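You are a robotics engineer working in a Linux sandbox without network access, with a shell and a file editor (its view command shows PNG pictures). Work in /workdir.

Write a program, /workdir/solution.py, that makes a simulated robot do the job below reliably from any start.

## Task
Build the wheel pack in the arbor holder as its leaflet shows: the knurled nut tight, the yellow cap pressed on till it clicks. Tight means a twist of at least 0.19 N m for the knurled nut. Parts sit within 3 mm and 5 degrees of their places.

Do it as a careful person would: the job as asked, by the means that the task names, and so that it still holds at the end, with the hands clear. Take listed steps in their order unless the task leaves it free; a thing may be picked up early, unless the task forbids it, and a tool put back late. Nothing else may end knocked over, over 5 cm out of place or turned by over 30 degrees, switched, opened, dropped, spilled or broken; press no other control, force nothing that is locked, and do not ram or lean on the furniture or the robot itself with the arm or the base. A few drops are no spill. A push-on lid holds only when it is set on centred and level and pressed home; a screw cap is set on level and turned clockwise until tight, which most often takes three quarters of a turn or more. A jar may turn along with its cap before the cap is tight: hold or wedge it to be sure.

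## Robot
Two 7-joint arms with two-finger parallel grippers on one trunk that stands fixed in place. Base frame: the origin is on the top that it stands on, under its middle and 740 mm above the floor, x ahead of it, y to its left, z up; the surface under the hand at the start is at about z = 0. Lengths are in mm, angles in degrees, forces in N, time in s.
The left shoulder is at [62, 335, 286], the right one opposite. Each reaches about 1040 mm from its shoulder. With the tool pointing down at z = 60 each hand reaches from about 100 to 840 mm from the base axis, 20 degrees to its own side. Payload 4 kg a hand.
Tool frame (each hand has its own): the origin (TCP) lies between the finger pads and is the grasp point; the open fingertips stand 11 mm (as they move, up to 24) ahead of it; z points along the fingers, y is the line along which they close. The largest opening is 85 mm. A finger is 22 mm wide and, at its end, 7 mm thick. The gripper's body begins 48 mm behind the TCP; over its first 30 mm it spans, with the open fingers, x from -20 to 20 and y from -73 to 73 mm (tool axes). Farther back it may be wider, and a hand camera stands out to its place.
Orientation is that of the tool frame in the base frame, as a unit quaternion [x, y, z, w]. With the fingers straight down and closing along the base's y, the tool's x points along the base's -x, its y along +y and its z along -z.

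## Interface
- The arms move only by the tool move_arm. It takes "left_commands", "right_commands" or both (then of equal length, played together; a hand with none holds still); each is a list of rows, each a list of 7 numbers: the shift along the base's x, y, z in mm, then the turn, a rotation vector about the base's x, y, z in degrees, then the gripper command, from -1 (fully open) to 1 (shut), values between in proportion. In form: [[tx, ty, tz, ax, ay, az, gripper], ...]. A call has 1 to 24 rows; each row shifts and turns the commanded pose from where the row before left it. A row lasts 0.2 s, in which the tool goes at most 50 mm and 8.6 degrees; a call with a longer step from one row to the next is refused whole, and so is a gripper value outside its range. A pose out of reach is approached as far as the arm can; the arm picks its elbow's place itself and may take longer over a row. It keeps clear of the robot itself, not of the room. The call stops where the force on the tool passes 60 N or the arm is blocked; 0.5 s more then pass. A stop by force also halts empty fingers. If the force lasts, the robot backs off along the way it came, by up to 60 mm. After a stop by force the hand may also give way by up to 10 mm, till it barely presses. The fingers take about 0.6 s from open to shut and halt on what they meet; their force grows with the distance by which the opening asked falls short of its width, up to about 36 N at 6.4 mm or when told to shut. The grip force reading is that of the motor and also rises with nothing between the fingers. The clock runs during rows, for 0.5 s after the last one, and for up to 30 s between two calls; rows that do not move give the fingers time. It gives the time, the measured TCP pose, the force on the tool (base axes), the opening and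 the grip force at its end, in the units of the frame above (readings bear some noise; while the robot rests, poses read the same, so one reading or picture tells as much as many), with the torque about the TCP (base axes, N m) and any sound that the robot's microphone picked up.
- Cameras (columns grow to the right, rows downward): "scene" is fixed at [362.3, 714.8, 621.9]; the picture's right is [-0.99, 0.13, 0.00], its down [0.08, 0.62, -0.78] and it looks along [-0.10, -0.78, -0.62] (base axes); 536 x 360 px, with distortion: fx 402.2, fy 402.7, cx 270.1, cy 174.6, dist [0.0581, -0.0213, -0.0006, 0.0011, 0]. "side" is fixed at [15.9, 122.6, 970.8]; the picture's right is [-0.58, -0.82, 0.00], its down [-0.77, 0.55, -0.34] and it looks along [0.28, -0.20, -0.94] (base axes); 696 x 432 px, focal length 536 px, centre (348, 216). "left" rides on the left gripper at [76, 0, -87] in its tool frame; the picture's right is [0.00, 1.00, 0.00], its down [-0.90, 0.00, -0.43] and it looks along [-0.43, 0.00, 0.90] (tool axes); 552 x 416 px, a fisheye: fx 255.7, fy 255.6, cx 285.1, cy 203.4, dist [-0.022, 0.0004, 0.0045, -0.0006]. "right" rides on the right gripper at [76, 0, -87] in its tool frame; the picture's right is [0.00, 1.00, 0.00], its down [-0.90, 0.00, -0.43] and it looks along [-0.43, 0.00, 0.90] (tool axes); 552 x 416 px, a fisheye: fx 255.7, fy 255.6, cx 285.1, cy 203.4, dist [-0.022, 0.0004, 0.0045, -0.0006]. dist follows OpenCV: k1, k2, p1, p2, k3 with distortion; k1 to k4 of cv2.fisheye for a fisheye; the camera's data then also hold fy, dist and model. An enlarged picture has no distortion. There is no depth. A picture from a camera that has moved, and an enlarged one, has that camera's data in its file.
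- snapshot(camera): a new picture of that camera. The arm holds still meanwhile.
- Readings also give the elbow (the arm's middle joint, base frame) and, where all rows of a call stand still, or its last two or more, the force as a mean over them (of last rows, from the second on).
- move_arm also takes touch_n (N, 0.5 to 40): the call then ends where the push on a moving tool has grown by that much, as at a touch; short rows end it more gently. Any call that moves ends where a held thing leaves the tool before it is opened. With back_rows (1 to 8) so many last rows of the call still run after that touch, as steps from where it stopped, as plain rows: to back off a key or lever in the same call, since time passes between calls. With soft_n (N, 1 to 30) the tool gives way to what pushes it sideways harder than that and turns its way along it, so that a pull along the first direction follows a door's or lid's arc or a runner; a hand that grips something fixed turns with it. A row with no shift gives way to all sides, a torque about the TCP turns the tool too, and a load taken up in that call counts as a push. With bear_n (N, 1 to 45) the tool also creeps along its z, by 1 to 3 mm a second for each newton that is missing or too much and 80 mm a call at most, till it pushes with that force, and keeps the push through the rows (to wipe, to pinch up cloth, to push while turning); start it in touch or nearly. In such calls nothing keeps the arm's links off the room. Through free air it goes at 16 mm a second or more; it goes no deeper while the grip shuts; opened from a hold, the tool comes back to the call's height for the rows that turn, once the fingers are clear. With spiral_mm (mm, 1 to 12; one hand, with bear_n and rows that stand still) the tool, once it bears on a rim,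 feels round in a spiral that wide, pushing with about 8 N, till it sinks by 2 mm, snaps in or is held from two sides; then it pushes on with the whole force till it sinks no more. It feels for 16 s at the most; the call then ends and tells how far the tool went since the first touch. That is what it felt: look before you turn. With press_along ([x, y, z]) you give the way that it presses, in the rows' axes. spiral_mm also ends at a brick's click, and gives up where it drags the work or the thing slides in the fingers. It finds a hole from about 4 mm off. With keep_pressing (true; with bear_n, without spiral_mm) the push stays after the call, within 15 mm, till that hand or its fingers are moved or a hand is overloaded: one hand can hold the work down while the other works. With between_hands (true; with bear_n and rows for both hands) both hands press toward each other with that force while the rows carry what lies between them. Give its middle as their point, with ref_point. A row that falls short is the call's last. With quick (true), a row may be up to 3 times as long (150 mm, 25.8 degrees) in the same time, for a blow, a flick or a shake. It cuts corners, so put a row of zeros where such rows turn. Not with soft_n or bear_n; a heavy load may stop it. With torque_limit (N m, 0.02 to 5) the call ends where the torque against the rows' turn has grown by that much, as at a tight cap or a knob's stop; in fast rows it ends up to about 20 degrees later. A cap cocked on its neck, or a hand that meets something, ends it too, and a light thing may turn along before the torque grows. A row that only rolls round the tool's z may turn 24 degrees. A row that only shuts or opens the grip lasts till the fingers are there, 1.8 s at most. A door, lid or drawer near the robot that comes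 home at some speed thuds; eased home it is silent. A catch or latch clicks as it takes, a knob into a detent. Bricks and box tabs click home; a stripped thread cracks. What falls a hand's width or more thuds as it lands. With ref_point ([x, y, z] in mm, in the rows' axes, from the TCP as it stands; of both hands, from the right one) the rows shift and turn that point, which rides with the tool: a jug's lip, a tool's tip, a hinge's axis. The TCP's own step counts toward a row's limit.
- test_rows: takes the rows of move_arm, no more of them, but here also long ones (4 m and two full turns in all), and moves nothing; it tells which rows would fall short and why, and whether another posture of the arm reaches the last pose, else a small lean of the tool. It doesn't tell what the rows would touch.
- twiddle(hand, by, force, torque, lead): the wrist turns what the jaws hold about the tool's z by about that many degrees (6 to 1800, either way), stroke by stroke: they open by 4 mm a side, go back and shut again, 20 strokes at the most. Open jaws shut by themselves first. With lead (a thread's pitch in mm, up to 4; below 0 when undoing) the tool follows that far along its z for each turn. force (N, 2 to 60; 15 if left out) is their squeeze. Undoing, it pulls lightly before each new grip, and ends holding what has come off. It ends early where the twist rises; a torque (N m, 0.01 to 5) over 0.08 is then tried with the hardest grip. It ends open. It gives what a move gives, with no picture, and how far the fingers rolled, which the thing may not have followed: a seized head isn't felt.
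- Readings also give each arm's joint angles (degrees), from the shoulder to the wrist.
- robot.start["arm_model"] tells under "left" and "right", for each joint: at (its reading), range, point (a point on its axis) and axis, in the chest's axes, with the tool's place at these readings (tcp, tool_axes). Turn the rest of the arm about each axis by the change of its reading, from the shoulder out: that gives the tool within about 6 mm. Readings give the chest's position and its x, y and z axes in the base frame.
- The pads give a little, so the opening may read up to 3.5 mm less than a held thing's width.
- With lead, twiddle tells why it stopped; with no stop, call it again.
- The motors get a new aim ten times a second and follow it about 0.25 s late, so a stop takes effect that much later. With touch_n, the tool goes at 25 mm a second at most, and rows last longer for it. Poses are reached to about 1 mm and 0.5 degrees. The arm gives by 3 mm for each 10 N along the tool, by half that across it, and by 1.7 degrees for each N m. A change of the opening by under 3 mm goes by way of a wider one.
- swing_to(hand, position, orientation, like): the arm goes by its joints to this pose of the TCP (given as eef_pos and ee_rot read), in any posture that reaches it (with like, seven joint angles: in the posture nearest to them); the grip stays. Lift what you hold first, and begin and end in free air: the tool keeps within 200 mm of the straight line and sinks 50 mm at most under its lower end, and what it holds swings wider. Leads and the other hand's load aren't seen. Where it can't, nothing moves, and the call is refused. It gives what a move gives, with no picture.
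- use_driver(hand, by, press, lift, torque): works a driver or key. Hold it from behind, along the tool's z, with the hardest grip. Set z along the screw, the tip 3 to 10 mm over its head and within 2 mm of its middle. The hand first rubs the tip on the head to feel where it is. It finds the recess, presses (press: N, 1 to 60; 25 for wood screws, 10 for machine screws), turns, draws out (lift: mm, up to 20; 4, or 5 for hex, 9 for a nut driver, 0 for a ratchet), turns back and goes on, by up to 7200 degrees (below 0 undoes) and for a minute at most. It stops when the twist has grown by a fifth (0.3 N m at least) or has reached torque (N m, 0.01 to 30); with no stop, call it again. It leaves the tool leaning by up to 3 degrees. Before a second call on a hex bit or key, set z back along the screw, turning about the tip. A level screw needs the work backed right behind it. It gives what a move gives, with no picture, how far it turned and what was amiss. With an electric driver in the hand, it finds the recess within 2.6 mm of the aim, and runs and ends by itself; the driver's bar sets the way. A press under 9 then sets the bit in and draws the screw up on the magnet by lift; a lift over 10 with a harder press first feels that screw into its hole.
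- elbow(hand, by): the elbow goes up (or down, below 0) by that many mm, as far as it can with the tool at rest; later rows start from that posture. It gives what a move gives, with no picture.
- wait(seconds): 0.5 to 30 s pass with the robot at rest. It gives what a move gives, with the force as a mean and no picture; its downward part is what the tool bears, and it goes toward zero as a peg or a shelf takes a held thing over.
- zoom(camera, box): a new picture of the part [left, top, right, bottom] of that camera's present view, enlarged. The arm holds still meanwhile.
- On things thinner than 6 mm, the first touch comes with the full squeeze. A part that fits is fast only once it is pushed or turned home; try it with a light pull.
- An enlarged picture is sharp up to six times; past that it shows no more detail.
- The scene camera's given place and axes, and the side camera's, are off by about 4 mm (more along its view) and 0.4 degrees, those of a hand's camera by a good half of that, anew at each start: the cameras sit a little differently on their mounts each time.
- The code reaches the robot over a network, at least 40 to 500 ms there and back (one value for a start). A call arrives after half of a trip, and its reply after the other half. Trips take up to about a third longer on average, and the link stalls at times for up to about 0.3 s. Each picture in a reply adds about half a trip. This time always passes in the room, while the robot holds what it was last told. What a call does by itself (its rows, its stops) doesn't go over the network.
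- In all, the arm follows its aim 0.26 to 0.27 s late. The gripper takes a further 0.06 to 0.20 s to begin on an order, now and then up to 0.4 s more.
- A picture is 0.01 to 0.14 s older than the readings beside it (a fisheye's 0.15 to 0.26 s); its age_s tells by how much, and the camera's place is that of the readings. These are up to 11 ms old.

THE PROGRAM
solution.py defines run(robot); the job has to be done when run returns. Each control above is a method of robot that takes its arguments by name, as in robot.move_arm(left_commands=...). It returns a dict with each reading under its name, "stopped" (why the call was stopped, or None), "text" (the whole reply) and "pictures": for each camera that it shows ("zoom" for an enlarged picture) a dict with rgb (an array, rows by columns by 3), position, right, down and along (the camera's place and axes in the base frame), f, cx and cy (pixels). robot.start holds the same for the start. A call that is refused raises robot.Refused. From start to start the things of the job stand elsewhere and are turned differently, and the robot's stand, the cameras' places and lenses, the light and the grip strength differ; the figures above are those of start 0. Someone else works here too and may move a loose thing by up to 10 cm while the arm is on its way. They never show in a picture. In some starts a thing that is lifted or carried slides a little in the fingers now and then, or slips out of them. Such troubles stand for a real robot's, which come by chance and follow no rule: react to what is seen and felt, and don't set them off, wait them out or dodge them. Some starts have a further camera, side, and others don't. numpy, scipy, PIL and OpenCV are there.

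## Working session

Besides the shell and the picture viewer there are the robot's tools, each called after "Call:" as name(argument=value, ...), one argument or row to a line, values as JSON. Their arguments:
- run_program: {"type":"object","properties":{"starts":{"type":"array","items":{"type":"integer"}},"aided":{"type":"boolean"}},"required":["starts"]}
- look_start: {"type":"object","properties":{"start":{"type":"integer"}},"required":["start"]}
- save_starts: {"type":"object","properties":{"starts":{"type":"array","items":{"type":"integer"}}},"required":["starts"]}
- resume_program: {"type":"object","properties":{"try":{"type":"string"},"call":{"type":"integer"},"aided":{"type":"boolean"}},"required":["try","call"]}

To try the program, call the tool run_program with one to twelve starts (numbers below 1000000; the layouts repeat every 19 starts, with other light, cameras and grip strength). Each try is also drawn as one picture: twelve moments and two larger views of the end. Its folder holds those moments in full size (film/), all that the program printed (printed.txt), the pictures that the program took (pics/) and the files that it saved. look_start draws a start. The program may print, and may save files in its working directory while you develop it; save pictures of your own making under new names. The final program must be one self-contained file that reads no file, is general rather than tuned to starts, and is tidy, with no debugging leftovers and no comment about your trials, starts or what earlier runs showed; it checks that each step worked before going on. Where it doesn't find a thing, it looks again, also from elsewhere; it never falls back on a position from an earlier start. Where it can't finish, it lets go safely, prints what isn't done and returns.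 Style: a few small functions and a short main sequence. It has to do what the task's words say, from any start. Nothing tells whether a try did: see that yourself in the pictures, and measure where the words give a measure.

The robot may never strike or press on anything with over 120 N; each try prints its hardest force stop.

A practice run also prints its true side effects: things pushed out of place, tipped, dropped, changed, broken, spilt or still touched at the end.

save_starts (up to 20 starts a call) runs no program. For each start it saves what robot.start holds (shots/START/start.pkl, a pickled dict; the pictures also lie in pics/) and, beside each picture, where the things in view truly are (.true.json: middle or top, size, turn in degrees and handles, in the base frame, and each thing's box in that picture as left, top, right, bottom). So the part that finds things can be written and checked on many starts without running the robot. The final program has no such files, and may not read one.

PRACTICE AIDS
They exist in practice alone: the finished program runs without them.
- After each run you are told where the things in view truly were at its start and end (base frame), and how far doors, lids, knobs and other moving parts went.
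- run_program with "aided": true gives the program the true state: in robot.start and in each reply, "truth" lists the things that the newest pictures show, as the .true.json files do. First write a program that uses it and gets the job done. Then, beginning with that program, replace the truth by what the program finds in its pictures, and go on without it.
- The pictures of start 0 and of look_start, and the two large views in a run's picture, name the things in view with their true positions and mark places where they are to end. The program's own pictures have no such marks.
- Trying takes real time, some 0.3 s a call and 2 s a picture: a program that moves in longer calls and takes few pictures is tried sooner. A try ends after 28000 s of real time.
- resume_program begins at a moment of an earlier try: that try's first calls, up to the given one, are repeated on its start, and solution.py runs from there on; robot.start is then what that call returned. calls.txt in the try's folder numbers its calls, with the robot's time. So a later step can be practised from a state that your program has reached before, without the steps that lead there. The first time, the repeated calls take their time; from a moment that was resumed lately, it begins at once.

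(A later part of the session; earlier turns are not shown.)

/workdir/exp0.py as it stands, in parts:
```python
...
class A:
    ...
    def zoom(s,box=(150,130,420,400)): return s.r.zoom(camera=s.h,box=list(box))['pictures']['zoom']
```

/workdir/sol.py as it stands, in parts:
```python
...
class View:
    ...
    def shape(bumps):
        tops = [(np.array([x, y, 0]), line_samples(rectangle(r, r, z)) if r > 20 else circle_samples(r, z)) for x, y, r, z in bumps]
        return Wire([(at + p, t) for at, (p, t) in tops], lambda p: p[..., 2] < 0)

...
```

```bash
cd /workdir; cat > solution.py <<'EOF'
import numpy as np, cv2
def run(robot):
    T=[t for t in robot.start['truth'] if 'leaflet' in t['name']]
    print([(t['name'],t['centre']) for t in T])
    p=robot.start['pictures']['scene']
    t=[t for t in T if 'wheel' in t['name']][0]
    c=np.array(t['centre'])+[0,0,10]
    d=c-np.array(p['position']); u=p['f']*(d@p['right'])/(d@p['along'])+p['cx']; v=p['f']*(d@p['down'])/(d@p['along'])+p['cy']
    h=p['f']*170/(d@p['along']); H,W=p['rgb'].shape[:2]
    z=robot.zoom(camera='scene',box=[max(u-h,0),max(v-h,0),min(u+h,W),min(v+h,H)])['pictures']['zoom']
    ax=np.array([0.568,0,0.823])
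    s,t_=np.meshgrid(np.linspace(230,-230,560),np.linspace(175,-165,420))
    P=np.array(t['centre'])+s[...,None]*[0,1,0]+t_[...,None]*ax
    d=P-np.array(z['position']); m=np.dstack([z['f']*(d@z['right'])/(d@z['along'])+z['cx'],z['f']*(d@z['down'])/(d@z['along'])+z['cy']]).astype(np.float32)
    cv2.imwrite('leaf.jpg',cv2.remap(z['rgb'],m,None,cv2.INTER_CUBIC)[...,::-1])
EOF
```

```text
(no output)
```

Call:
run_program(
  starts=[20,21,24,27,30,37],
  aided=true,
)

```text
start 20: the program ran to its end; ended at 0 s after 1 calls; force stops 0; side effects: none; picture: runs/017_start20/film.png
truly, at the start (base frame, mm): wheel arbor middle [397.0, 259.0, 92.0], turned 50.0 degrees; blue spacer middle [250.0, 56.0, 8.0], turned 150.0 degrees; wide grinding wheel middle [158.0, -177.0, 30.0], turned -108.0 degrees; black spacer middle [201.0, 160.0, 12.0], turned -104.0 degrees; narrow grinding wheel middle [255.0, -135.0, 28.0], turned -108.0 degrees; red spacer middle [488.0, 88.0, 21.0], turned -127.0 degrees; cup grinding wheel middle [312.0, -221.0, 38.0], turned -108.0 degrees; brass bush middle [442.0, -47.0, 14.0], turned 118.0 degrees; knurled nut middle [477.0, 9.0, 8.0], turned -91.0 degrees; thread cap middle [139.0, -95.0, 21.0], turned -133.0 degrees; wheel carton middle [674.0, 168.0, 440.0], turned -86.0 degrees; wheel carton middle [678.0, 35.0, 440.0], turned -94.0 degrees; wheel carton middle [682.0, 300.0, 440.0], turned -90.0 degrees; spacer board middle [365.0, 155.0, 13.0], turned -90.0 degrees; wheel pack leaflet middle [626.0, -21.0, 133.0], turned -90.0 degrees; long hose middle [440.0, 365.0, 51.0], turned -90.0 degrees
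truly, at the end (base frame, mm): wheel arbor middle [397.0, 259.0, 92.0], turned 50.0 degrees; blue spacer middle [250.0, 56.0, 8.0], turned 150.0 degrees; wide grinding wheel middle [158.0, -177.0, 30.0], turned -108.0 degrees; black spacer middle [201.0, 160.0, 12.0], turned -104.0 degrees; narrow grinding wheel middle [255.0, -135.0, 28.0], turned -108.0 degrees; red spacer middle [488.0, 88.0, 21.0], turned -127.0 degrees; cup grinding wheel middle [312.0, -221.0, 38.0], turned -108.0 degrees; brass bush middle [442.0, -47.0, 14.0], turned 118.0 degrees; knurled nut middle [477.0, 9.0, 8.0], turned -91.0 degrees; thread cap middle [139.0, -95.0, 21.0], turned -133.0 degrees; wheel carton middle [674.0, 168.0, 440.0], turned -86.0 degrees; wheel carton middle [678.0, 35.0, 440.0], turned -94.0 degrees; wheel carton middle [682.0, 300.0, 440.0], turned -90.0 degrees; spacer board middle [365.0, 155.0, 13.0], turned -90.0 degrees; wheel pack leaflet middle [626.0, -21.0, 133.0], turned -90.0 degrees; long hose middle [440.0, 365.0, 51.0], turned -90.0 degrees
[('wheel pack leaflet', [626.0, -21.0, 133.0])]

start 21: the program ran to its end; ended at 0 s after 1 calls; force stops 0; side effects: none; picture: runs/017_start21/film.png
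truly, at the start (base frame, mm): wheel arbor middle [309.0, 239.0, 104.0], turned -69.0 degrees; blue spacer middle [204.0, 28.0, 8.0], turned 46.0 degrees; wide grinding wheel middle [305.0, -305.0, 30.0], turned -68.0 degrees; black spacer middle [458.0, 72.0, 12.0], turned 2.0 degrees; narrow grinding wheel middle [353.0, -210.0, 28.0], turned -68.0 degrees; red spacer middle [242.0, 113.0, 21.0], turned -25.0 degrees; cup grinding wheel middle [452.0, -241.0, 38.0], turned -68.0 degrees; brass bush middle [454.0, -24.0, 14.0], turned -48.0 degrees; knurled nut middle [212.0, 225.0, 20.0], turned 81.0 degrees; thread cap middle [364.0, -116.0, 9.0], turned 173.0 degrees; wheel carton middle [674.0, 168.0, 440.0], turned -86.0 degrees; wheel carton middle [678.0, 35.0, 440.0], turned -94.0 degrees; wheel carton middle [682.0, 300.0, 440.0], turned -90.0 degrees; wheel pack leaflet middle [629.0, -10.0, 133.0], turned -90.0 degrees; wheel board middle [366.0, -243.0, 15.0], turned -68.0 degrees; long hose middle [440.0, 365.0, 51.0], turned -90.0 degrees
truly, at the end (base frame, mm): wheel arbor middle [309.0, 239.0, 104.0], turned -69.0 degrees; blue spacer middle [204.0, 28.0, 8.0], turned 46.0 degrees; wide grinding wheel middle [305.0, -305.0, 30.0], turned -68.0 degrees; black spacer middle [458.0, 72.0, 12.0], turned 2.0 degrees; narrow grinding wheel middle [353.0, -210.0, 28.0], turned -68.0 degrees; red spacer middle [242.0, 113.0, 21.0], turned -25.0 degrees; cup grinding wheel middle [452.0, -241.0, 38.0], turned -68.0 degrees; brass bush middle [454.0, -24.0, 14.0], turned -48.0 degrees; knurled nut middle [212.0, 225.0, 20.0], turned 81.0 degrees; thread cap middle [364.0, -116.0, 9.0], turned 173.0 degrees; wheel carton middle [674.0, 168.0, 440.0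], turned -86.0 degrees; wheel carton middle [678.0, 35.0, 440.0], turned -94.0 degrees; wheel carton middle [682.0, 300.0, 440.0], turned -90.0 degrees; wheel pack leaflet middle [629.0, -10.0, 133.0], turned -90.0 degrees; wheel board middle [366.0, -243.0, 15.0], turned -68.0 degrees; long hose middle [440.0, 365.0, 51.0], turned -90.0 degrees
[('wheel pack leaflet', [629.0, -10.0, 133.0])]

start 24: the program ran to its end; ended at 1 s after 1 calls; force stops 0; side effects: none; picture: runs/017_start24/film.png
truly, at the start (base frame, mm): wheel arbor middle [214.0, 133.0, 92.0], turned -63.0 degrees; blue spacer middle [491.0, 167.0, 8.0], turned -102.0 degrees; wide grinding wheel middle [241.0, -137.0, 30.0], turned -91.0 degrees; black spacer middle [278.0, 381.0, 18.0], turned -170.0 degrees; narrow grinding wheel middle [322.0, -68.0, 28.0], turned -91.0 degrees; red spacer middle [216.0, 247.0, 9.0], turned 125.0 degrees; cup grinding wheel middle [401.0, -134.0, 38.0], turned -91.0 degrees; brass bush middle [379.0, 161.0, 14.0], turned -146.0 degrees; knurled nut middle [285.0, 23.0, 8.0], turned -88.0 degrees; thread cap middle [357.0, 5.0, 9.0], turned 152.0 degrees; wheel pack leaflet middle [629.0, 90.0, 133.0], turned -90.0 degrees; wheel carton middle [678.0, 135.0, 440.0], turned -94.0 degrees; spacer board middle [382.0, 289.0, 13.0], turned -89.0 degrees; wheel carton middle [674.0, 268.0, 440.0], turned -86.0 degrees; long hose middle [440.0, 465.0, 51.0], turned -90.0 degrees; medium hose middle [380.0, 465.0, 42.0], turned -90.0 degrees
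truly, at the end (base frame, mm): wheel arbor middle [214.0, 133.0, 92.0], turned -63.0 degrees; blue spacer middle [491.0, 167.0, 8.0], turned -102.0 degrees; wide grinding wheel middle [241.0, -137.0, 30.0], turned -91.0 degrees; black spacer middle [278.0, 381.0, 18.0], turned -170.0 degrees; narrow grinding wheel middle [322.0, -68.0, 28.0], turned -91.0 degrees; red spacer middle [216.0, 247.0, 9.0], turned 125.0 degrees; cup grinding wheel middle [401.0, -134.0, 38.0], turned -91.0 degrees; brass bush middle [379.0, 161.0, 14.0], turned -146.0 degrees; knurled nut middle [285.0, 23.0, 8.0], turned -88.0 degrees; thread cap middle [357.0, 5.0, 9.0], turned 152.0 degrees; wheel pack leaflet middle [629.0, 90.0, 133.0], turned -90.0 degrees; wheel carton middle [678.0, 135.0, 440.0], turned -94.0 degrees; spacer board middle [382.0, 289.0, 13.0], turned -89.0 degrees; wheel carton middle [674.0, 268.0, 440.0], turned -86.0 degrees; long hose middle [440.0, 465.0, 51.0], turned -90.0 degrees; medium hose middle [380.0, 465.0, 42.0], turned -90.0 degrees
[('wheel pack leaflet', [629.0, 90.0, 133.0])]

start 27: the program ran to its end; ended at 0 s after 1 calls; force stops 0; side effects: none; picture: runs/017_start27/film.png
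truly, at the start (base frame, mm): wheel arbor middle [384.0, 142.0, 104.0], turned -126.0 degrees; blue spacer middle [216.0, 303.0, 8.0], turned -83.0 degrees; wide grinding wheel middle [245.0, -157.0, 30.0], turned -98.0 degrees; black spacer middle [492.0, 400.0, 12.0], turned 138.0 degrees; narrow grinding wheel middle [334.0, -98.0, 28.0], turned -98.0 degrees; red spacer middle [316.0, 144.0, 16.0], turned -178.0 degrees; cup grinding wheel middle [404.0, -173.0, 38.0], turned -98.0 degrees; brass bush middle [474.0, 22.0, 14.0], turned 52.0 degrees; knurled nut middle [485.0, 131.0, 8.0], turned -109.0 degrees; thread cap middle [243.0, 128.0, 9.0], turned -14.0 degrees; wheel carton middle [678.0, 135.0, 440.0], turned -94.0 degrees; wheel carton middle [674.0, 267.0, 440.0], turned -86.0 degrees; wheel pack leaflet middle [629.0, 90.0, 133.0], turned -90.0 degrees; wheel board middle [329.0, -133.0, 15.0], turned -98.0 degrees; spacer board middle [370.0, 280.0, 13.0], turned -90.0 degrees; wheel carton middle [682.0, 400.0, 440.0], turned -90.0 degrees
truly, at the end (base frame, mm): wheel arbor middle [384.0, 142.0, 104.0], turned -126.0 degrees; blue spacer middle [216.0, 303.0, 8.0], turned -83.0 degrees; wide grinding wheel middle [245.0, -157.0, 30.0], turned -98.0 degrees; black spacer middle [492.0, 400.0, 12.0], turned 138.0 degrees; narrow grinding wheel middle [334.0, -98.0, 28.0], turned -98.0 degrees; red spacer middle [316.0, 144.0, 16.0], turned -178.0 degrees; cup grinding wheel middle [404.0, -173.0, 38.0], turned -98.0 degrees; brass bush middle [474.0, 22.0, 14.0], turned 52.0 degrees; knurled nut middle [485.0, 131.0, 8.0], turned -109.0 degrees; thread cap middle [243.0, 128.0, 9.0], turned -14.0 degrees; wheel carton middle [678.0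, 135.0, 440.0], turned -94.0 degrees; wheel carton middle [674.0, 267.0, 440.0], turned -86.0 degrees; wheel pack leaflet middle [629.0, 90.0, 133.0], turned -90.0 degrees; wheel board middle [329.0, -133.0, 15.0], turned -98.0 degrees; spacer board middle [370.0, 280.0, 13.0], turned -90.0 degrees; wheel carton middle [682.0, 400.0, 440.0], turned -90.0 degrees
[('wheel pack leaflet', [629.0, 90.0, 133.0])]

start 30: the program ran to its end; ended at 0 s after 1 calls; force stops 0; side effects: none; picture: runs/017_start30/film.png
truly, at the start (base frame, mm): wheel arbor middle [531.0, 399.0, 17.0], turned -156.0 degrees; blue spacer middle [479.0, 154.0, 16.0], turned -76.0 degrees; wide grinding wheel middle [186.0, -230.0, 30.0], turned -112.0 degrees; black spacer middle [304.0, -46.0, 18.0], turned -159.0 degrees; narrow grinding wheel middle [286.0, -195.0, 28.0], turned -112.0 degrees; red spacer middle [490.0, 22.0, 9.0], turned -133.0 degrees; cup grinding wheel middle [336.0, -285.0, 38.0], turned -112.0 degrees; brass bush middle [423.0, -70.0, 20.0], turned -44.0 degrees; knurled nut middle [416.0, 53.0, 15.0], turned -33.0 degrees; thread cap middle [422.0, -3.0, 9.0], turned 16.0 degrees; wheel carton middle [678.0, 35.0, 440.0], turned -94.0 degrees; wheel carton middle [674.0, 168.0, 440.0], turned -86.0 degrees; spacer board middle [348.0, 180.0, 13.0], turned -90.0 degrees; wheel carton middle [682.0, 300.0, 440.0], turned -90.0 degrees; wheel pack leaflet middle [628.0, -9.0, 133.0], turned -89.0 degrees; wheel board middle [273.0, -228.0, 15.0], turned -112.0 degrees
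truly, at the end (base frame, mm): wheel arbor middle [531.0, 399.0, 17.0], turned -156.0 degrees; blue spacer middle [479.0, 154.0, 16.0], turned -76.0 degrees; wide grinding wheel middle [186.0, -230.0, 30.0], turned -112.0 degrees; black spacer middle [304.0, -46.0, 18.0], turned -159.0 degrees; narrow grinding wheel middle [286.0, -195.0, 28.0], turned -112.0 degrees; red spacer middle [490.0, 22.0, 9.0], turned -133.0 degrees; cup grinding wheel middle [336.0, -285.0, 38.0], turned -112.0 degrees; brass bush middle [423.0, -70.0, 20.0], turned -44.0 degrees; knurled nut middle [416.0, 53.0, 15.0], turned -33.0 degrees; thread cap middle [422.0, -3.0, 9.0], turned 16.0 degrees; wheel carton middle [678.0, 35.0, 440.0], turned -94.0 degrees; wheel carton middle [674.0, 168.0, 440.0], turned -86.0 degrees; spacer board middle [348.0, 180.0, 13.0], turned -90.0 degrees; wheel carton middle [682.0, 300.0, 440.0], turned -90.0 degrees; wheel pack leaflet middle [628.0, -9.0, 133.0], turned -89.0 degrees; wheel board middle [273.0, -228.0, 15.0], turned -112.0 degrees
[('wheel pack leaflet', [628.0, -9.0, 133.0])]

start 37: the program ran to its end; ended at 0 s after 1 calls; force stops 0; side effects: none; picture: runs/017_start37/film.png
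truly, at the start (base frame, mm): wheel arbor middle [532.0, 261.0, 92.0], turned 178.0 degrees; blue spacer middle [214.0, 0.0, 8.0], turned -120.0 degrees; wide grinding wheel middle [303.0, -250.0, 30.0], turned -88.0 degrees; black spacer middle [507.0, 131.0, 19.0], turned 14.0 degrees; narrow grinding wheel middle [380.0, -177.0, 28.0], turned -88.0 degrees; red spacer middle [260.0, 302.0, 9.0], turned -23.0 degrees; cup grinding wheel middle [462.0, -239.0, 38.0], turned -88.0 degrees; brass bush middle [203.0, 75.0, 14.0], turned 28.0 degrees; knurled nut middle [329.0, -72.0, 17.0], turned 139.0 degrees; thread cap middle [201.0, -273.0, 9.0], turned -170.0 degrees; wheel carton middle [678.0, 35.0, 440.0], turned -94.0 degrees; wheel carton middle [674.0, 168.0, 440.0], turned -86.0 degrees; spacer board middle [370.0, 180.0, 13.0], turned -90.0 degrees; wheel board middle [381.0, -212.0, 15.0], turned -88.0 degrees; wheel pack leaflet middle [629.0, -10.0, 133.0], turned -90.0 degrees; wheel carton middle [682.0, 300.0, 440.0], turned -90.0 degrees
truly, at the end (base frame, mm): wheel arbor middle [532.0, 261.0, 92.0], turned 178.0 degrees; blue spacer middle [214.0, 0.0, 8.0], turned -120.0 degrees; wide grinding wheel middle [303.0, -250.0, 30.0], turned -88.0 degrees; black spacer middle [507.0, 131.0, 19.0], turned 14.0 degrees; narrow grinding wheel middle [380.0, -177.0, 28.0], turned -88.0 degrees; red spacer middle [260.0, 302.0, 9.0], turned -23.0 degrees; cup grinding wheel middle [462.0, -239.0, 38.0], turned -88.0 degrees; brass bush middle [203.0, 75.0, 14.0], turned 28.0 degrees; knurled nut middle [329.0, -72.0, 17.0], turned 139.0 degrees; thread cap middle [201.0, -273.0, 9.0], turned -170.0 degrees; wheel carton middle [678.0, 35.0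, 440.0], turned -94.0 degrees; wheel carton middle [674.0, 168.0, 440.0], turned -86.0 degrees; spacer board middle [370.0, 180.0, 13.0], turned -90.0 degrees; wheel board middle [381.0, -212.0, 15.0], turned -88.0 degrees; wheel pack leaflet middle [629.0, -10.0, 133.0], turned -90.0 degrees; wheel carton middle [682.0, 300.0, 440.0], turned -90.0 degrees
[('wheel pack leaflet', [629.0, -10.0, 133.0])]
```

```bash
cd /workdir; python3 -c "
import cv2,glob,numpy as np
f=sorted(glob.glob('runs/017_*/leaf.jpg'));im=[cv2.imread(x) for x in f]
cv2.imwrite('/tmp/m.png',np.vstack([np.hstack(im[:3]),np.hstack(im[3:6])]))"; tail -8 /tmp/mon.txt; ls -la --time-style=full-iso runs/017_*/leaf.jpg
```

```text
05:31:43 0 312
05:31:53 0 312
05:32:03 0 312
05:32:13 0 313
05:32:23 0 436
05:32:33 0 366
05:32:43 0 398
05:32:53 0 357
-rw-r--r-- 1 agent agent 69042 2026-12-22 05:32:22.145515794 +0000 runs/017_start20/leaf.jpg
-rw-r--r-- 1 agent agent 74942 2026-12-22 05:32:42.362542944 +0000 runs/017_start21/leaf.jpg
-rw-r--r-- 1 agent agent 68515 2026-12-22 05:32:46.524575481 +0000 runs/017_start24/leaf.jpg
-rw-r--r-- 1 agent agent 75080 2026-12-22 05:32:21.396680808 +0000 runs/017_start27/leaf.jpg
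-rw-r--r-- 1 agent agent 68783 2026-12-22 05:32:22.848616506 +0000 runs/017_start30/leaf.jpg
-rw-r--r-- 1 agent agent 58018 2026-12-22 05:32:22.462327810 +0000 runs/017_start37/leaf.jpg
```

View /tmp/m.png

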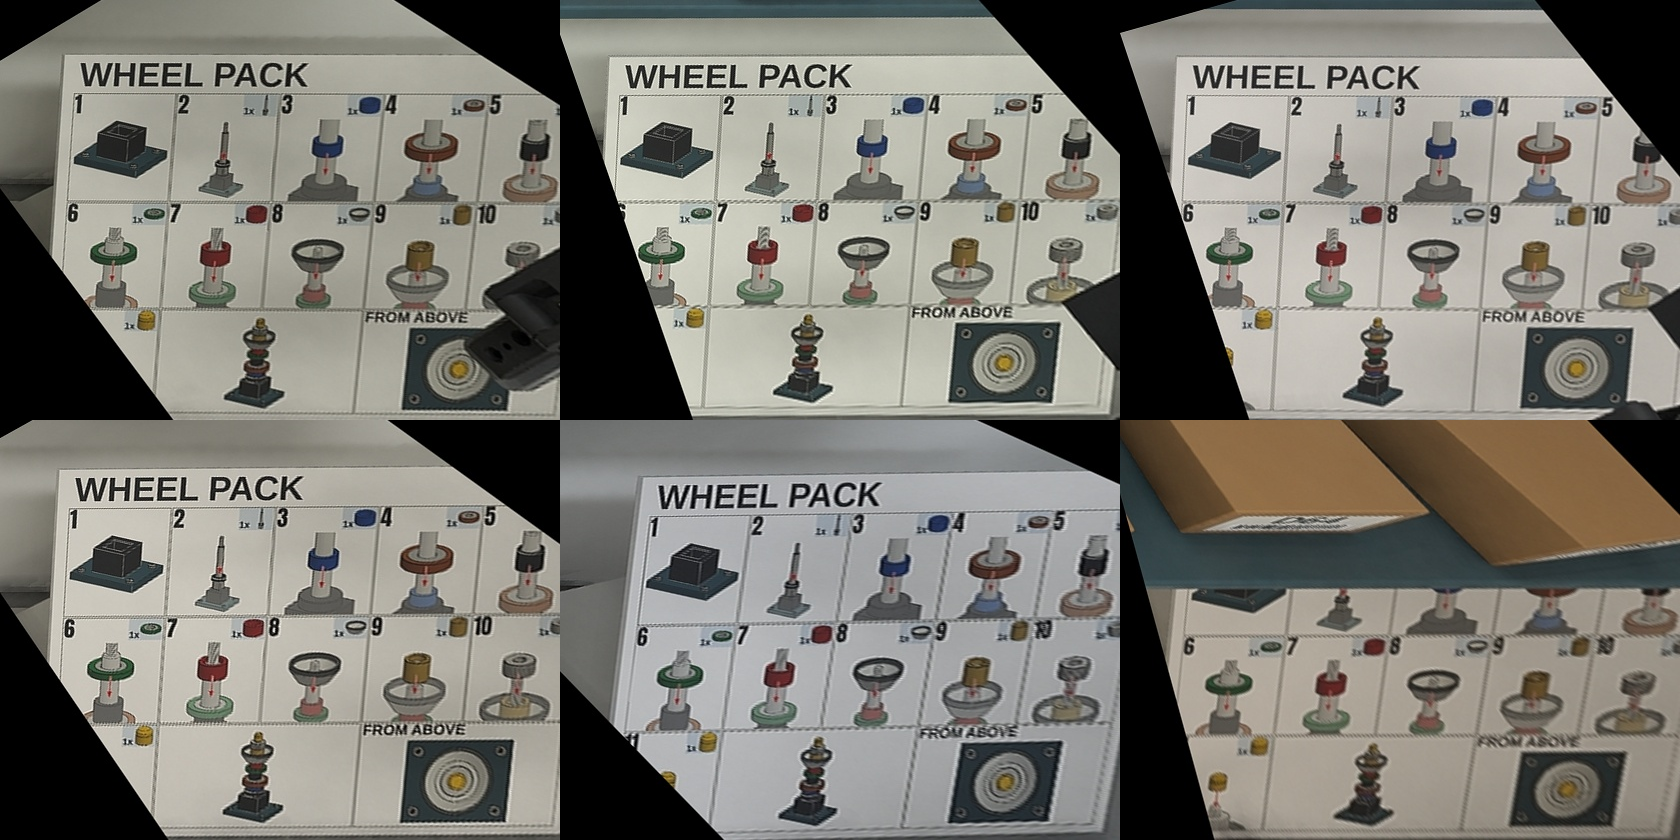

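```bash
cd /workdir
tail -1 runs/013_start1/log.txt; grep -a -n 'twidd\|TRUTH\|heard' runs/016_start1/log.txt | cut -c1-520; grep -a -A3 -B3 'torque_limit' runs/016_start1/log.txt | cut -c1-300
```

```text
[707 1246s] {'swing_to': [96, 252.89999999999998], 'wait': [89, 71.20000000000002], 'zoom': [81, 91.70000000000002], 'move_arm': [391, 512.3000000000003]} 68.114469927
42:[751 1320s] TRUTH knurled nut ([365.0, -10.0, 194.0], -2.0, 0, [186.0, 202.0])
43:[752 1344s]     r twidd  {'by': 360, 'lead': 1.75, 'force': 15} [365.4, -9.6, 212.6] F [0.4, -0.3, -0.3] M [0.0, -0.01, 0.0] w 50.6   ['fingers rolled: 360.0', 'strokes: 3']
44:[753 1344s] TRUTH knurled nut ([365.0, -10.0, 193.0], -2.0, 0, [185.0, 201.0])
45:[754 1408s]     r twidd  {'by': 1800, 'lead': 1.75, 'force': 15, 'torque': 0.3} [364.5, -9.9, 209.3] F [-0.4, 0.6, -0.1] M [0.01, 0.03, 0.01] w 50.4   ['fingers rolled: 760.0', 'strokes: 5']
46:[755 1408s] TRUTH knurled nut ([365.0, -10.0, 189.0], -37.0, 0, [181.0, 197.0])
47:[756 1471s]     r twidd  {'by': 1800, 'lead': 1.75, 'force': 15, 'torque': 0.3} [365.1, -9.9, 206.2] F [-0.5, 0.5, -0.1] M [-0.01, -0.01, -0.01] w 50.4   ['fingers rolled: 720.0', 'strokes: 5']
48:[757 1471s] TRUTH knurled nut ([365.0, -10.0, 185.0], -35.0, 0, [177.0, 193.0])
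49:[758 1512s]     r twidd  {'by': 1800, 'lead': 1.75, 'force': 15, 'torque': 0.3} [364.8, -10.5, 204.5] F [0.0, 0.2, 0.1] M [0.01, -0.02, -0.01] w 48.9  STOP the twist at the wrist rose to the torque asked for ['fingers rolled: 321.0', 'strokes: 4', 'stopped: the twist at the wrist rose to the torque asked for']
50:[759 1512s] TRUTH knurled nut ([365.0, -10.0, 184.0], -4.0, 0, [176.0, 192.0])
53:[762 1515s] TRUTH knurled nut ([365.0, -10.0, 184.0], -4.0, 0, [176.0, 192.0])
87:[799 1586s] TRUTH thread cap ([365.0, -10.0, 218.0], -118.0, 1, [209.0, 227.0])
89:[801 1587s] TRUTH thread cap ([366.0, -10.0, 215.0], -118.0, 1, [206.0, 224.0])
91:[803 1589s] TRUTH thread cap ([366.0, -9.0, 212.0], -118.0, 1, [203.0, 221.0])
93:[805 1591s] TRUTH thread cap ([366.0, -10.0, 209.0], -118.0, 1, [200.0, 218.0])
95:[807 1592s] TRUTH thread cap ([365.0, -10.0, 205.0], -118.0, 1, [196.0, 214.0])
97:[809 1594s] TRUTH thread cap ([366.0, -10.0, 205.0], -118.0, 1, [196.0, 214.0])
98:[810 1596s]     l move_ 4x[ 0.  0. -3.  0.  0.  0.]  [364.6, -9.5, 223.7] F [-2.5, 0.8, 8.6] M [0.0, 0.13, 0.03] w 18.9   ['heard: snap']
99:[811 1596s] TRUTH thread cap ([365.0, -10.0, 204.0], -118.0, 0, [195.0, 213.0])
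101:[813 1597s] TRUTH thread cap ([365.0, -10.0, 204.0], -119.0, 0, [195.0, 213.0])
103:[815 1599s] TRUTH thread cap ([365.0, -10.0, 204.0], -119.0, 0, [195.0, 213.0])
105:[817 1600s] TRUTH thread cap ([366.0, -11.0, 204.0], -120.0, 0, [195.0, 213.0])
107:[819 1602s] TRUTH thread cap ([366.0, -11.0, 204.0], -120.0, 1, [195.0, 213.0])
109:[821 1604s] TRUTH thread cap ([366.0, -10.0, 204.0], -123.0, 0, [195.0, 213.0])
113:[826 1609s] TRUTH thread cap ([365.0, -10.0, 204.0], -123.0, 0, [195.0, 213.0])
114:[826 1609s] {'move_arm': [62, 146.60000000000002], 'swing_to': [12, 45.49999999999999], 'wait': [11, 13.400000000000002], 'zoom': [11, 13.8], 'snapshot': [19, 22.099999999999998], 'twiddle': [4, 349.4]} 3.873247523
[758 1512s]     r twidd  {'by': 1800, 'lead': 1.75, 'force': 15, 'torque': 0.3} [364.8, -10.5, 204.5] F [0.0, 0.2, 0.1] M [0.01, -0.02, -0.01] w 48.9  STOP the twist at the wrist rose to the torque asked for ['fingers rolled: 321.0', 'strokes: 4', 'stopped: the twist at the wrist rose to the torque 
[759 1512s] TRUTH knurled nut ([365.0, -10.0, 184.0], -4.0, 0, [176.0, 192.0])
[760 1514s]     r move_ 3x[0. 0. 0. 0. 0. 0.]  [364.9, -10.4, 204.5] F [0.9, 0.4, -0.9] M [-0.02, 0.04, 0.03] w 32.9   
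[761 1515s]     r move_ 15x[  0.   0.   0.   0.   0. -30.] {'torque_limit': 0.3} [364.9, -10.0, 204.5] F [0.6, 1.1, -0.3] M [-0.01, 0.0, -0.04] w 33.4  STOP stopped in row 3 (right hand): the torque grew by the amount asked; the commanded pose is  
[762 1515s] TRUTH knurled nut ([365.0, -10.0, 184.0], -4.0, 0, [176.0, 192.0])
[763 1517s]     r move_ 3x[0. 0. 0. 0. 0. 0.]  [364.9, -10.0, 204.5] F [-0.9, 0.2, 0.0] M [0.04, 0.0, -0.02] w 42.5   
[764 1518s]     r move_ 4x[ 0.   0.  58.2  0.   0.   0. ]  [363.2, -11.6, 262.5] F [-0.6, -0.6, 0.0] M [0.0, 0.03, 0.0] w 42.5   
```

```bash
cd /workdir; awk '/===== blue/,/===== wide/' runs/013_start1/log.txt | cut -c1-190
```

```text
[193 341s] ===== blue spacer real 276s mem 1495
[193 341s] plan left cost 4.8 lean 40 tcp [-9.4 -0.  21.7] open 44 z [ -2.  65. -76.] x [ 1. 76. 65.] 2.6s
[194 345s]     l move_ 3x[0. 0. 0. 0. 0. 0.]  [323.0, -83.4, 290.7] F [-0.1, -0.3, -0.7] M [0.03, 0.02, 0.0] w 85.2   
[195 348s]     l swing   [160.5, 24.0, 274.9] F [-0.3, -0.3, 0.3] M [-0.05, -0.01, 0.02] w 85.2 [ 76   5  -4 108   9  68  77]  
[198 355s]     l swing   [323.0, -5.5, 274.8] F [-1.0, 0.3, 0.4] M [0.01, 0.03, -0.03] w 85.2 [ 51  23   1  84  -2  81 -10]  
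[200 356s] inspect blue spacer 0.70 [251.2  56.7   7. ] tilt 0.3 yaw 1.5 TRUE [250.0, 56.0, 8.0] 0 60.0
[200 356s] plan left cost 5.3 lean 48 tcp [-10.9  -0.   20.3] open 44 z [ 23.  71. -67.] x [21. 63. 74.] 2.7s
[201 361s]     l move_ 3x[0. 0. 0. 0. 0. 0.]  [322.9, -5.4, 274.7] F [-0.4, 0.5, 0.5] M [0.01, -0.03, -0.03] w 44.6   
[202 368s]     l swing   [238.5, 18.0, 262.7] F [0.5, 0.0, -0.1] M [0.02, 0.02, 0.03] w 44.6 [  78   38    0   79   22  105 -152]  
[203 378s]     l move_ 7x[  -0.     0.1 -208.7    0.2   -0.1   -0. ]  [240.2, 19.6, 54.1] F [-0.8, 1.0, -0.3] M [0.04, 0.01, -0.02] w 44.6   
[204 378s]     l move_ 1x[-1.7 -1.5 -0.1 -0.  -0.1 -0.1]  [238.0, 17.8, 54.4] F [1.0, -0.2, -0.6] M [-0.03, 0.01, 0.04] w 44.6   
[205 379s]     l move_ 1x[ 0.5  0.3 -0.4  0.2 -0.1 -0. ]  [237.6, 18.0, 53.2] F [-0.3, 0.3, 0.4] M [0.0, -0.01, -0.01] w 44.6   
[206 380s]     l move_ 1x[ 0.9  0.1  0.8 -0.5  0.4 -0. ]  [238.8, 17.9, 54.4] F [0.4, 0.6, 0.3] M [-0.01, 0.02, 0.02] w 44.6   
[209 384s]     l move_ 7x[  2.9  11.2 -10.3   0.1  -0.1   0.4]  [241.1, 28.3, 44.9] F [0.0, 0.0, 0.1] M [0.02, 0.01, -0.02] w 44.6   
[210 384s]     l move_ 1x[ 0.7  0.6 -0.9  0.  -0.1 -0.1]  [241.7, 29.4, 44.2] F [-1.1, 0.6, 0.3] M [0.0, -0.02, -0.02] w 44.6   
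[211 385s]     l move_ 1x[ 0.1 -0.5 -0.2  0.2 -0.1 -0. ]  [241.9, 28.3, 44.0] F [0.8, 1.0, 0.1] M [-0.01, 0.0, 0.01] w 44.6   
[212 386s]     l move_ 1x[-0.1  0.6 -0.   0.1 -0.2 -0.1]  [242.9, 29.4, 43.9] F [0.2, 0.2, -0.3] M [0.0, 0.01, -0.03] w 44.6   
[213 388s]     l move_ 5x[ 1.9  8.7 -8.6 -0.4  0.4 -0.1]  [244.7, 37.2, 35.3] F [0.6, -0.3, 0.5] M [-0.03, 0.0, 0.05] w 44.6   
[214 389s]     l move_ 1x[ 0.1  0.9  0.   0.1 -0.1 -0. ]  [243.4, 37.8, 35.6] F [0.0, 1.1, -0.5] M [0.02, 0.02, -0.01] w 44.6   
[215 390s]     l move_ 1x[ 1.4  0.3 -0.3  0.2 -0.1 -0. ]  [245.6, 38.0, 35.3] F [0.3, -0.3, 0.0] M [-0.01, 0.0, -0.01] w 44.6   
[216 390s]     l move_ 1x[-0.8  0.1  0.   0.1 -0.1 -0.1]  [244.4, 38.2, 35.3] F [0.0, -0.3, 0.3] M [0.0, -0.03, 0.01] w 44.6   
[217 392s]     l move_ 5x[ 3.3  8.3 -8.   0.1  0.4  0.4]  [247.8, 46.5, 25.3] F [0.1, -0.5, -0.5] M [0.0, -0.01, 0.0] w 44.6   
[218 393s]     l move_ 1x[-0.1  0.   2.  -0.5 -0.2 -0.1]  [247.8, 46.5, 28.4] F [0.0, 0.3, 0.0] M [0.0, 0.02, 0.06] w 44.6   
[219 394s]     l move_ 1x[-0.1  0.  -1.1  0.1 -0.2 -0.1]  [247.7, 47.4, 27.2] F [0.6, -1.0, -0.7] M [0.03, 0.02, 0.03] w 44.6   
[220 395s]     l move_ 1x[-0.  -0.9  0.1  0.1 -0.2 -0.1]  [247.8, 46.3, 27.4] F [0.2, -0.5, -0.6] M [0.02, 0.03, 0.01] w 44.6   
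[221 396s]     l move_ 3x[0. 0. 0. 0. 0. 0.]  [247.8, 46.3, 28.2] F [0.3, -0.4, 1.0] M [0.02, 0.01, 0.0] w 31.0   
[222 398s]     l move_ 6x[ 0.  0. 20.  0.  0.  0.]  [247.6, 46.2, 48.7] F [-0.1, 0.5, -0.3] M [-0.01, 0.0, 0.0] w 31.0   
[223 402s]     l move_ 15x[  0.   0. 220.   0.   0.   0.]  [246.5, 46.1, 266.4] F [0.5, 0.3, -0.4] M [0.0, 0.02, 0.0] w 31.0   
[223 402s] picked hover score 0.86 shift [-0.2  0.2 -0. ]
[225 403s] hold [-8.1  0.3 22.5] axis [ 74.5   0.  -66.7] score 0.71 change 0.8
[226 404s]     l move_ 1x[0.  0.  2.3 0.  0.  0. ]  [247.7, 46.4, 269.6] F [0.6, 1.1, -0.7] M [0.03, -0.02, 0.03] w 31.0   
[227 406s]     l swing   [357.1, -16.2, 268.3] F [-0.2, 0.0, 0.7] M [-0.01, 0.03, 0.01] w 31.0 [  77   34    1   86   42   86 -129]  
[228 408s]     l move_ 1x[ -0.3  -0.2 -25.7   0.    0.2   0.2]  [356.4, -15.0, 243.2] F [-0.3, 0.6, -0.1] M [-0.01, 0.0, 0.01] w 31.0   
[229 408s]     l move_ 1x[ 0.4 -1.4 -0.6 -0.1 -0.2  0.1]  [356.8, -17.7, 242.3] F [0.2, 0.6, 0.4] M [0.0, 0.01, 0.02] w 31.0   
[230 409s]     l move_ 1x[-0.   1.3  0.3  0.   0.2 -0.5]  [356.8, -16.6, 243.2] F [0.3, 1.1, 0.3] M [0.01, -0.01, 0.02] w 31.0   
[231 410s]     l move_ 1x[-0.   0.2 -0.6  0.  -0.3 -0. ]  [356.8, -16.5, 242.0] F [0.4, -0.5, 0.0] M [0.01, 0.03, 0.01] w 31.0   
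[233 411s] hold [-8.5 -0.4 22.3] axis [ 74.7  -0.1 -66.5] score 0.68 change 0.8
[234 413s]     l move_ 2x[ 0.7 -0.2 -3.6  0.2  0.1  0.1]  [357.7, -16.6, 238.0] F [-0.9, 0.0, -0.1] M [0.0, -0.03, 0.03] w 31.0   
[235 413s]     l move_ 1x[-0.2 -0.1  0.6  0.2  0.2  0.1]  [357.5, -16.4, 239.1] F [-0.1, 0.1, -0.3] M [0.0, 0.01, 0.0] w 31.0   
[236 414s]     l move_ 1x[-0.  -0.3 -0.5 -0.2 -0.4  0.1]  [356.9, -16.4, 238.7] F [-0.7, -0.7, -0.3] M [-0.01, -0.01, -0.02] w 31.0   
[237 415s]     l move_ 1x[ 0.6 -0.3 -0.1  0.   0.2 -0.1]  [358.3, -17.4, 238.5] F [0.2, 0.4, 0.2] M [0.0, -0.01, 0.01] w 31.0   
[237 415s] over; low [357.5 -16.7  96.7] part at [365.7  -9.3  75.5]
[238 418s]     l move_ 9x[ -0.8   0.7 -33.8   0.2   0.2   0.1]  [357.1, -15.8, 203.8] F [1.1, 0.4, 0.1] M [-0.03, 0.01, -0.03] w 31.0   
[239 418s]     l move_ 1x[ 0.4 -0.9  0.9 -0.4 -0.3 -0. ]  [358.1, -17.9, 204.8] F [0.2, 0.1, 0.6] M [-0.01, 0.02, -0.06] w 31.0   
[240 419s]     l move_ 1x[-0.6  1.2 -0.1  0.2  0.3  0.1]  [357.9, -15.2, 204.8] F [0.1, 0.6, -0.4] M [0.0, 0.02, -0.01] w 31.0   
[241 420s]     l move_ 1x[-0.4 -1.5 -0.1  0.1  0.2 -0.1]  [356.9, -17.2, 204.7] F [-0.7, -1.1, 0.4] M [-0.02, 0.01, 0.01] w 31.0   
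[243 423s]     l move_ 4x[ 0.  0. -8.  0.  0.  0.]  [357.0, -17.2, 198.6] F [-0.5, 0.7, 4.0] M [0.08, -0.04, 0.04] w 31.0   
[244 424s]     l move_ 4x[ 0.  0. -8.  0.  0.  0.]  [356.8, -16.7, 188.8] F [0.0, 0.6, 0.5] M [0.02, -0.01, -0.04] w 31.0   
[245 426s]     l move_ 4x[ 0.  0. -8.  0.  0.  0.]  [357.2, -17.1, 180.0] F [-0.9, 1.6, 0.5] M [0.05, 0.0, -0.02] w 31.0   
[246 427s]     l move_ 4x[-0.2  0.3 -8.   0.   0.   0. ]  [356.3, -17.9, 172.4] F [0.8, 1.7, 0.6] M [0.01, -0.02, 0.01] w 31.0   
[247 428s]     l move_ 4x[ 0.1  0.3 -8.   0.   0.   0. ]  [356.6, -17.1, 165.0] F [0.3, 1.0, 0.6] M [0.02, -0.04, 0.01] w 31.0   
[248 430s]     l move_ 4x[ 0.  0. -8.  0.  0.  0.]  [356.8, -16.9, 156.7] F [1.6, 0.2, 0.4] M [0.03, 0.0, 0.01] w 31.0   
[249 431s]     l move_ 4x[ 0.  0. -8.  0.  0.  0.]  [356.5, -16.5, 149.6] F [1.7, 0.9, 0.1] M [0.0, -0.07, -0.03] w 31.0   
[250 433s]     l move_ 4x[ 0.2  0.2 -8.   0.   0.   0. ]  [356.5, -16.7, 141.2] F [1.3, -0.5, 0.7] M [0.07, -0.05, -0.01] w 31.0   
[251 434s]     l move_ 4x[ 0.  0. -8.  0.  0.  0.]  [356.6, -16.4, 132.7] F [4.1, 0.0, 0.9] M [0.01, -0.09, -0.02] w 31.0   
[252 436s]     l move_ 4x[ 0.5  0.1 -8.   0.   0.   0. ]  [357.3, -16.5, 125.4] F [-0.6, 0.5, 1.0] M [0.05, 0.01, -0.02] w 31.0   
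[253 437s]     l move_ 4x[ 0.  0. -8.  0.  0.  0.]  [356.9, -16.2, 117.6] F [0.6, 0.1, 0.5] M [0.0, -0.02, -0.01] w 31.0   
[254 439s]     l move_ 4x[ 0.  0. -8.  0.  0.  0.]  [356.4, -16.7, 109.4] F [1.2, 0.0, 0.4] M [0.01, -0.02, -0.03] w 31.0   
[255 440s]     l move_ 4x[ 0.  0. -8.  0.  0.  0.]  [356.8, -16.6, 102.0] F [-0.4, -0.3, -0.2] M [-0.02, 0.03, 0.0] w 31.0   
[256 442s]     l move_ 4x[ 0.   0.  -4.3  0.   0.   0. ]  [356.4, -16.7, 97.0] F [0.3, -0.4, 0.5] M [-0.01, -0.01, 0.01] w 31.0   
[256 442s] slid, short -0.7
[257 443s]     l move_ 3x[0. 0. 0. 0. 0. 0.]  [356.6, -16.5, 96.0] F [-0.4, -0.4, -0.8] M [-0.02, -0.01, -0.01] w 39.8   
[258 446s]     l move_ 12x[  0.    0.  167.4   0.    0.    0. ]  [357.5, -16.4, 264.7] F [0.4, 0.3, -0.1] M [0.02, 0.01, 0.01] w 39.8   
[259 448s]     l move_ 3x[0. 0. 0. 0. 0. 0.]  [357.5, -16.5, 264.5] F [0.3, 0.5, -0.6] M [-0.02, -0.01, 0.0] w 85.2   
[260 452s]     l swing   [345.2, 107.4, 290.8] F [-0.3, -1.0, -0.9] M [-0.02, 0.01, -0.02] w 85.2 [  32    1    7  112  -18   58 -117]  
[263 458s]     l swing   [321.5, 20.5, 286.0] F [-0.4, -0.4, 0.6] M [0.02, 0.0, -0.03] w 85.2 [ 51  14   1  94   0  71 -28]  
[264 464s]     l swing   [274.9, -85.6, 290.7] F [0.0, 0.1, -0.3] M [0.01, 0.0, -0.03] w 85.2 [73 27  0 77 17 84 64]  
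[266 465s] seat 0.60 [-0.7 -0.1 -0.4] [365.7  -9.3  71.5] tilt 0.0 yaw 0.0 TRUE [364.0, -10.0, 72.0] 0 26.0
[266 465s] ===== wide wheel real 390s mem 1495
```

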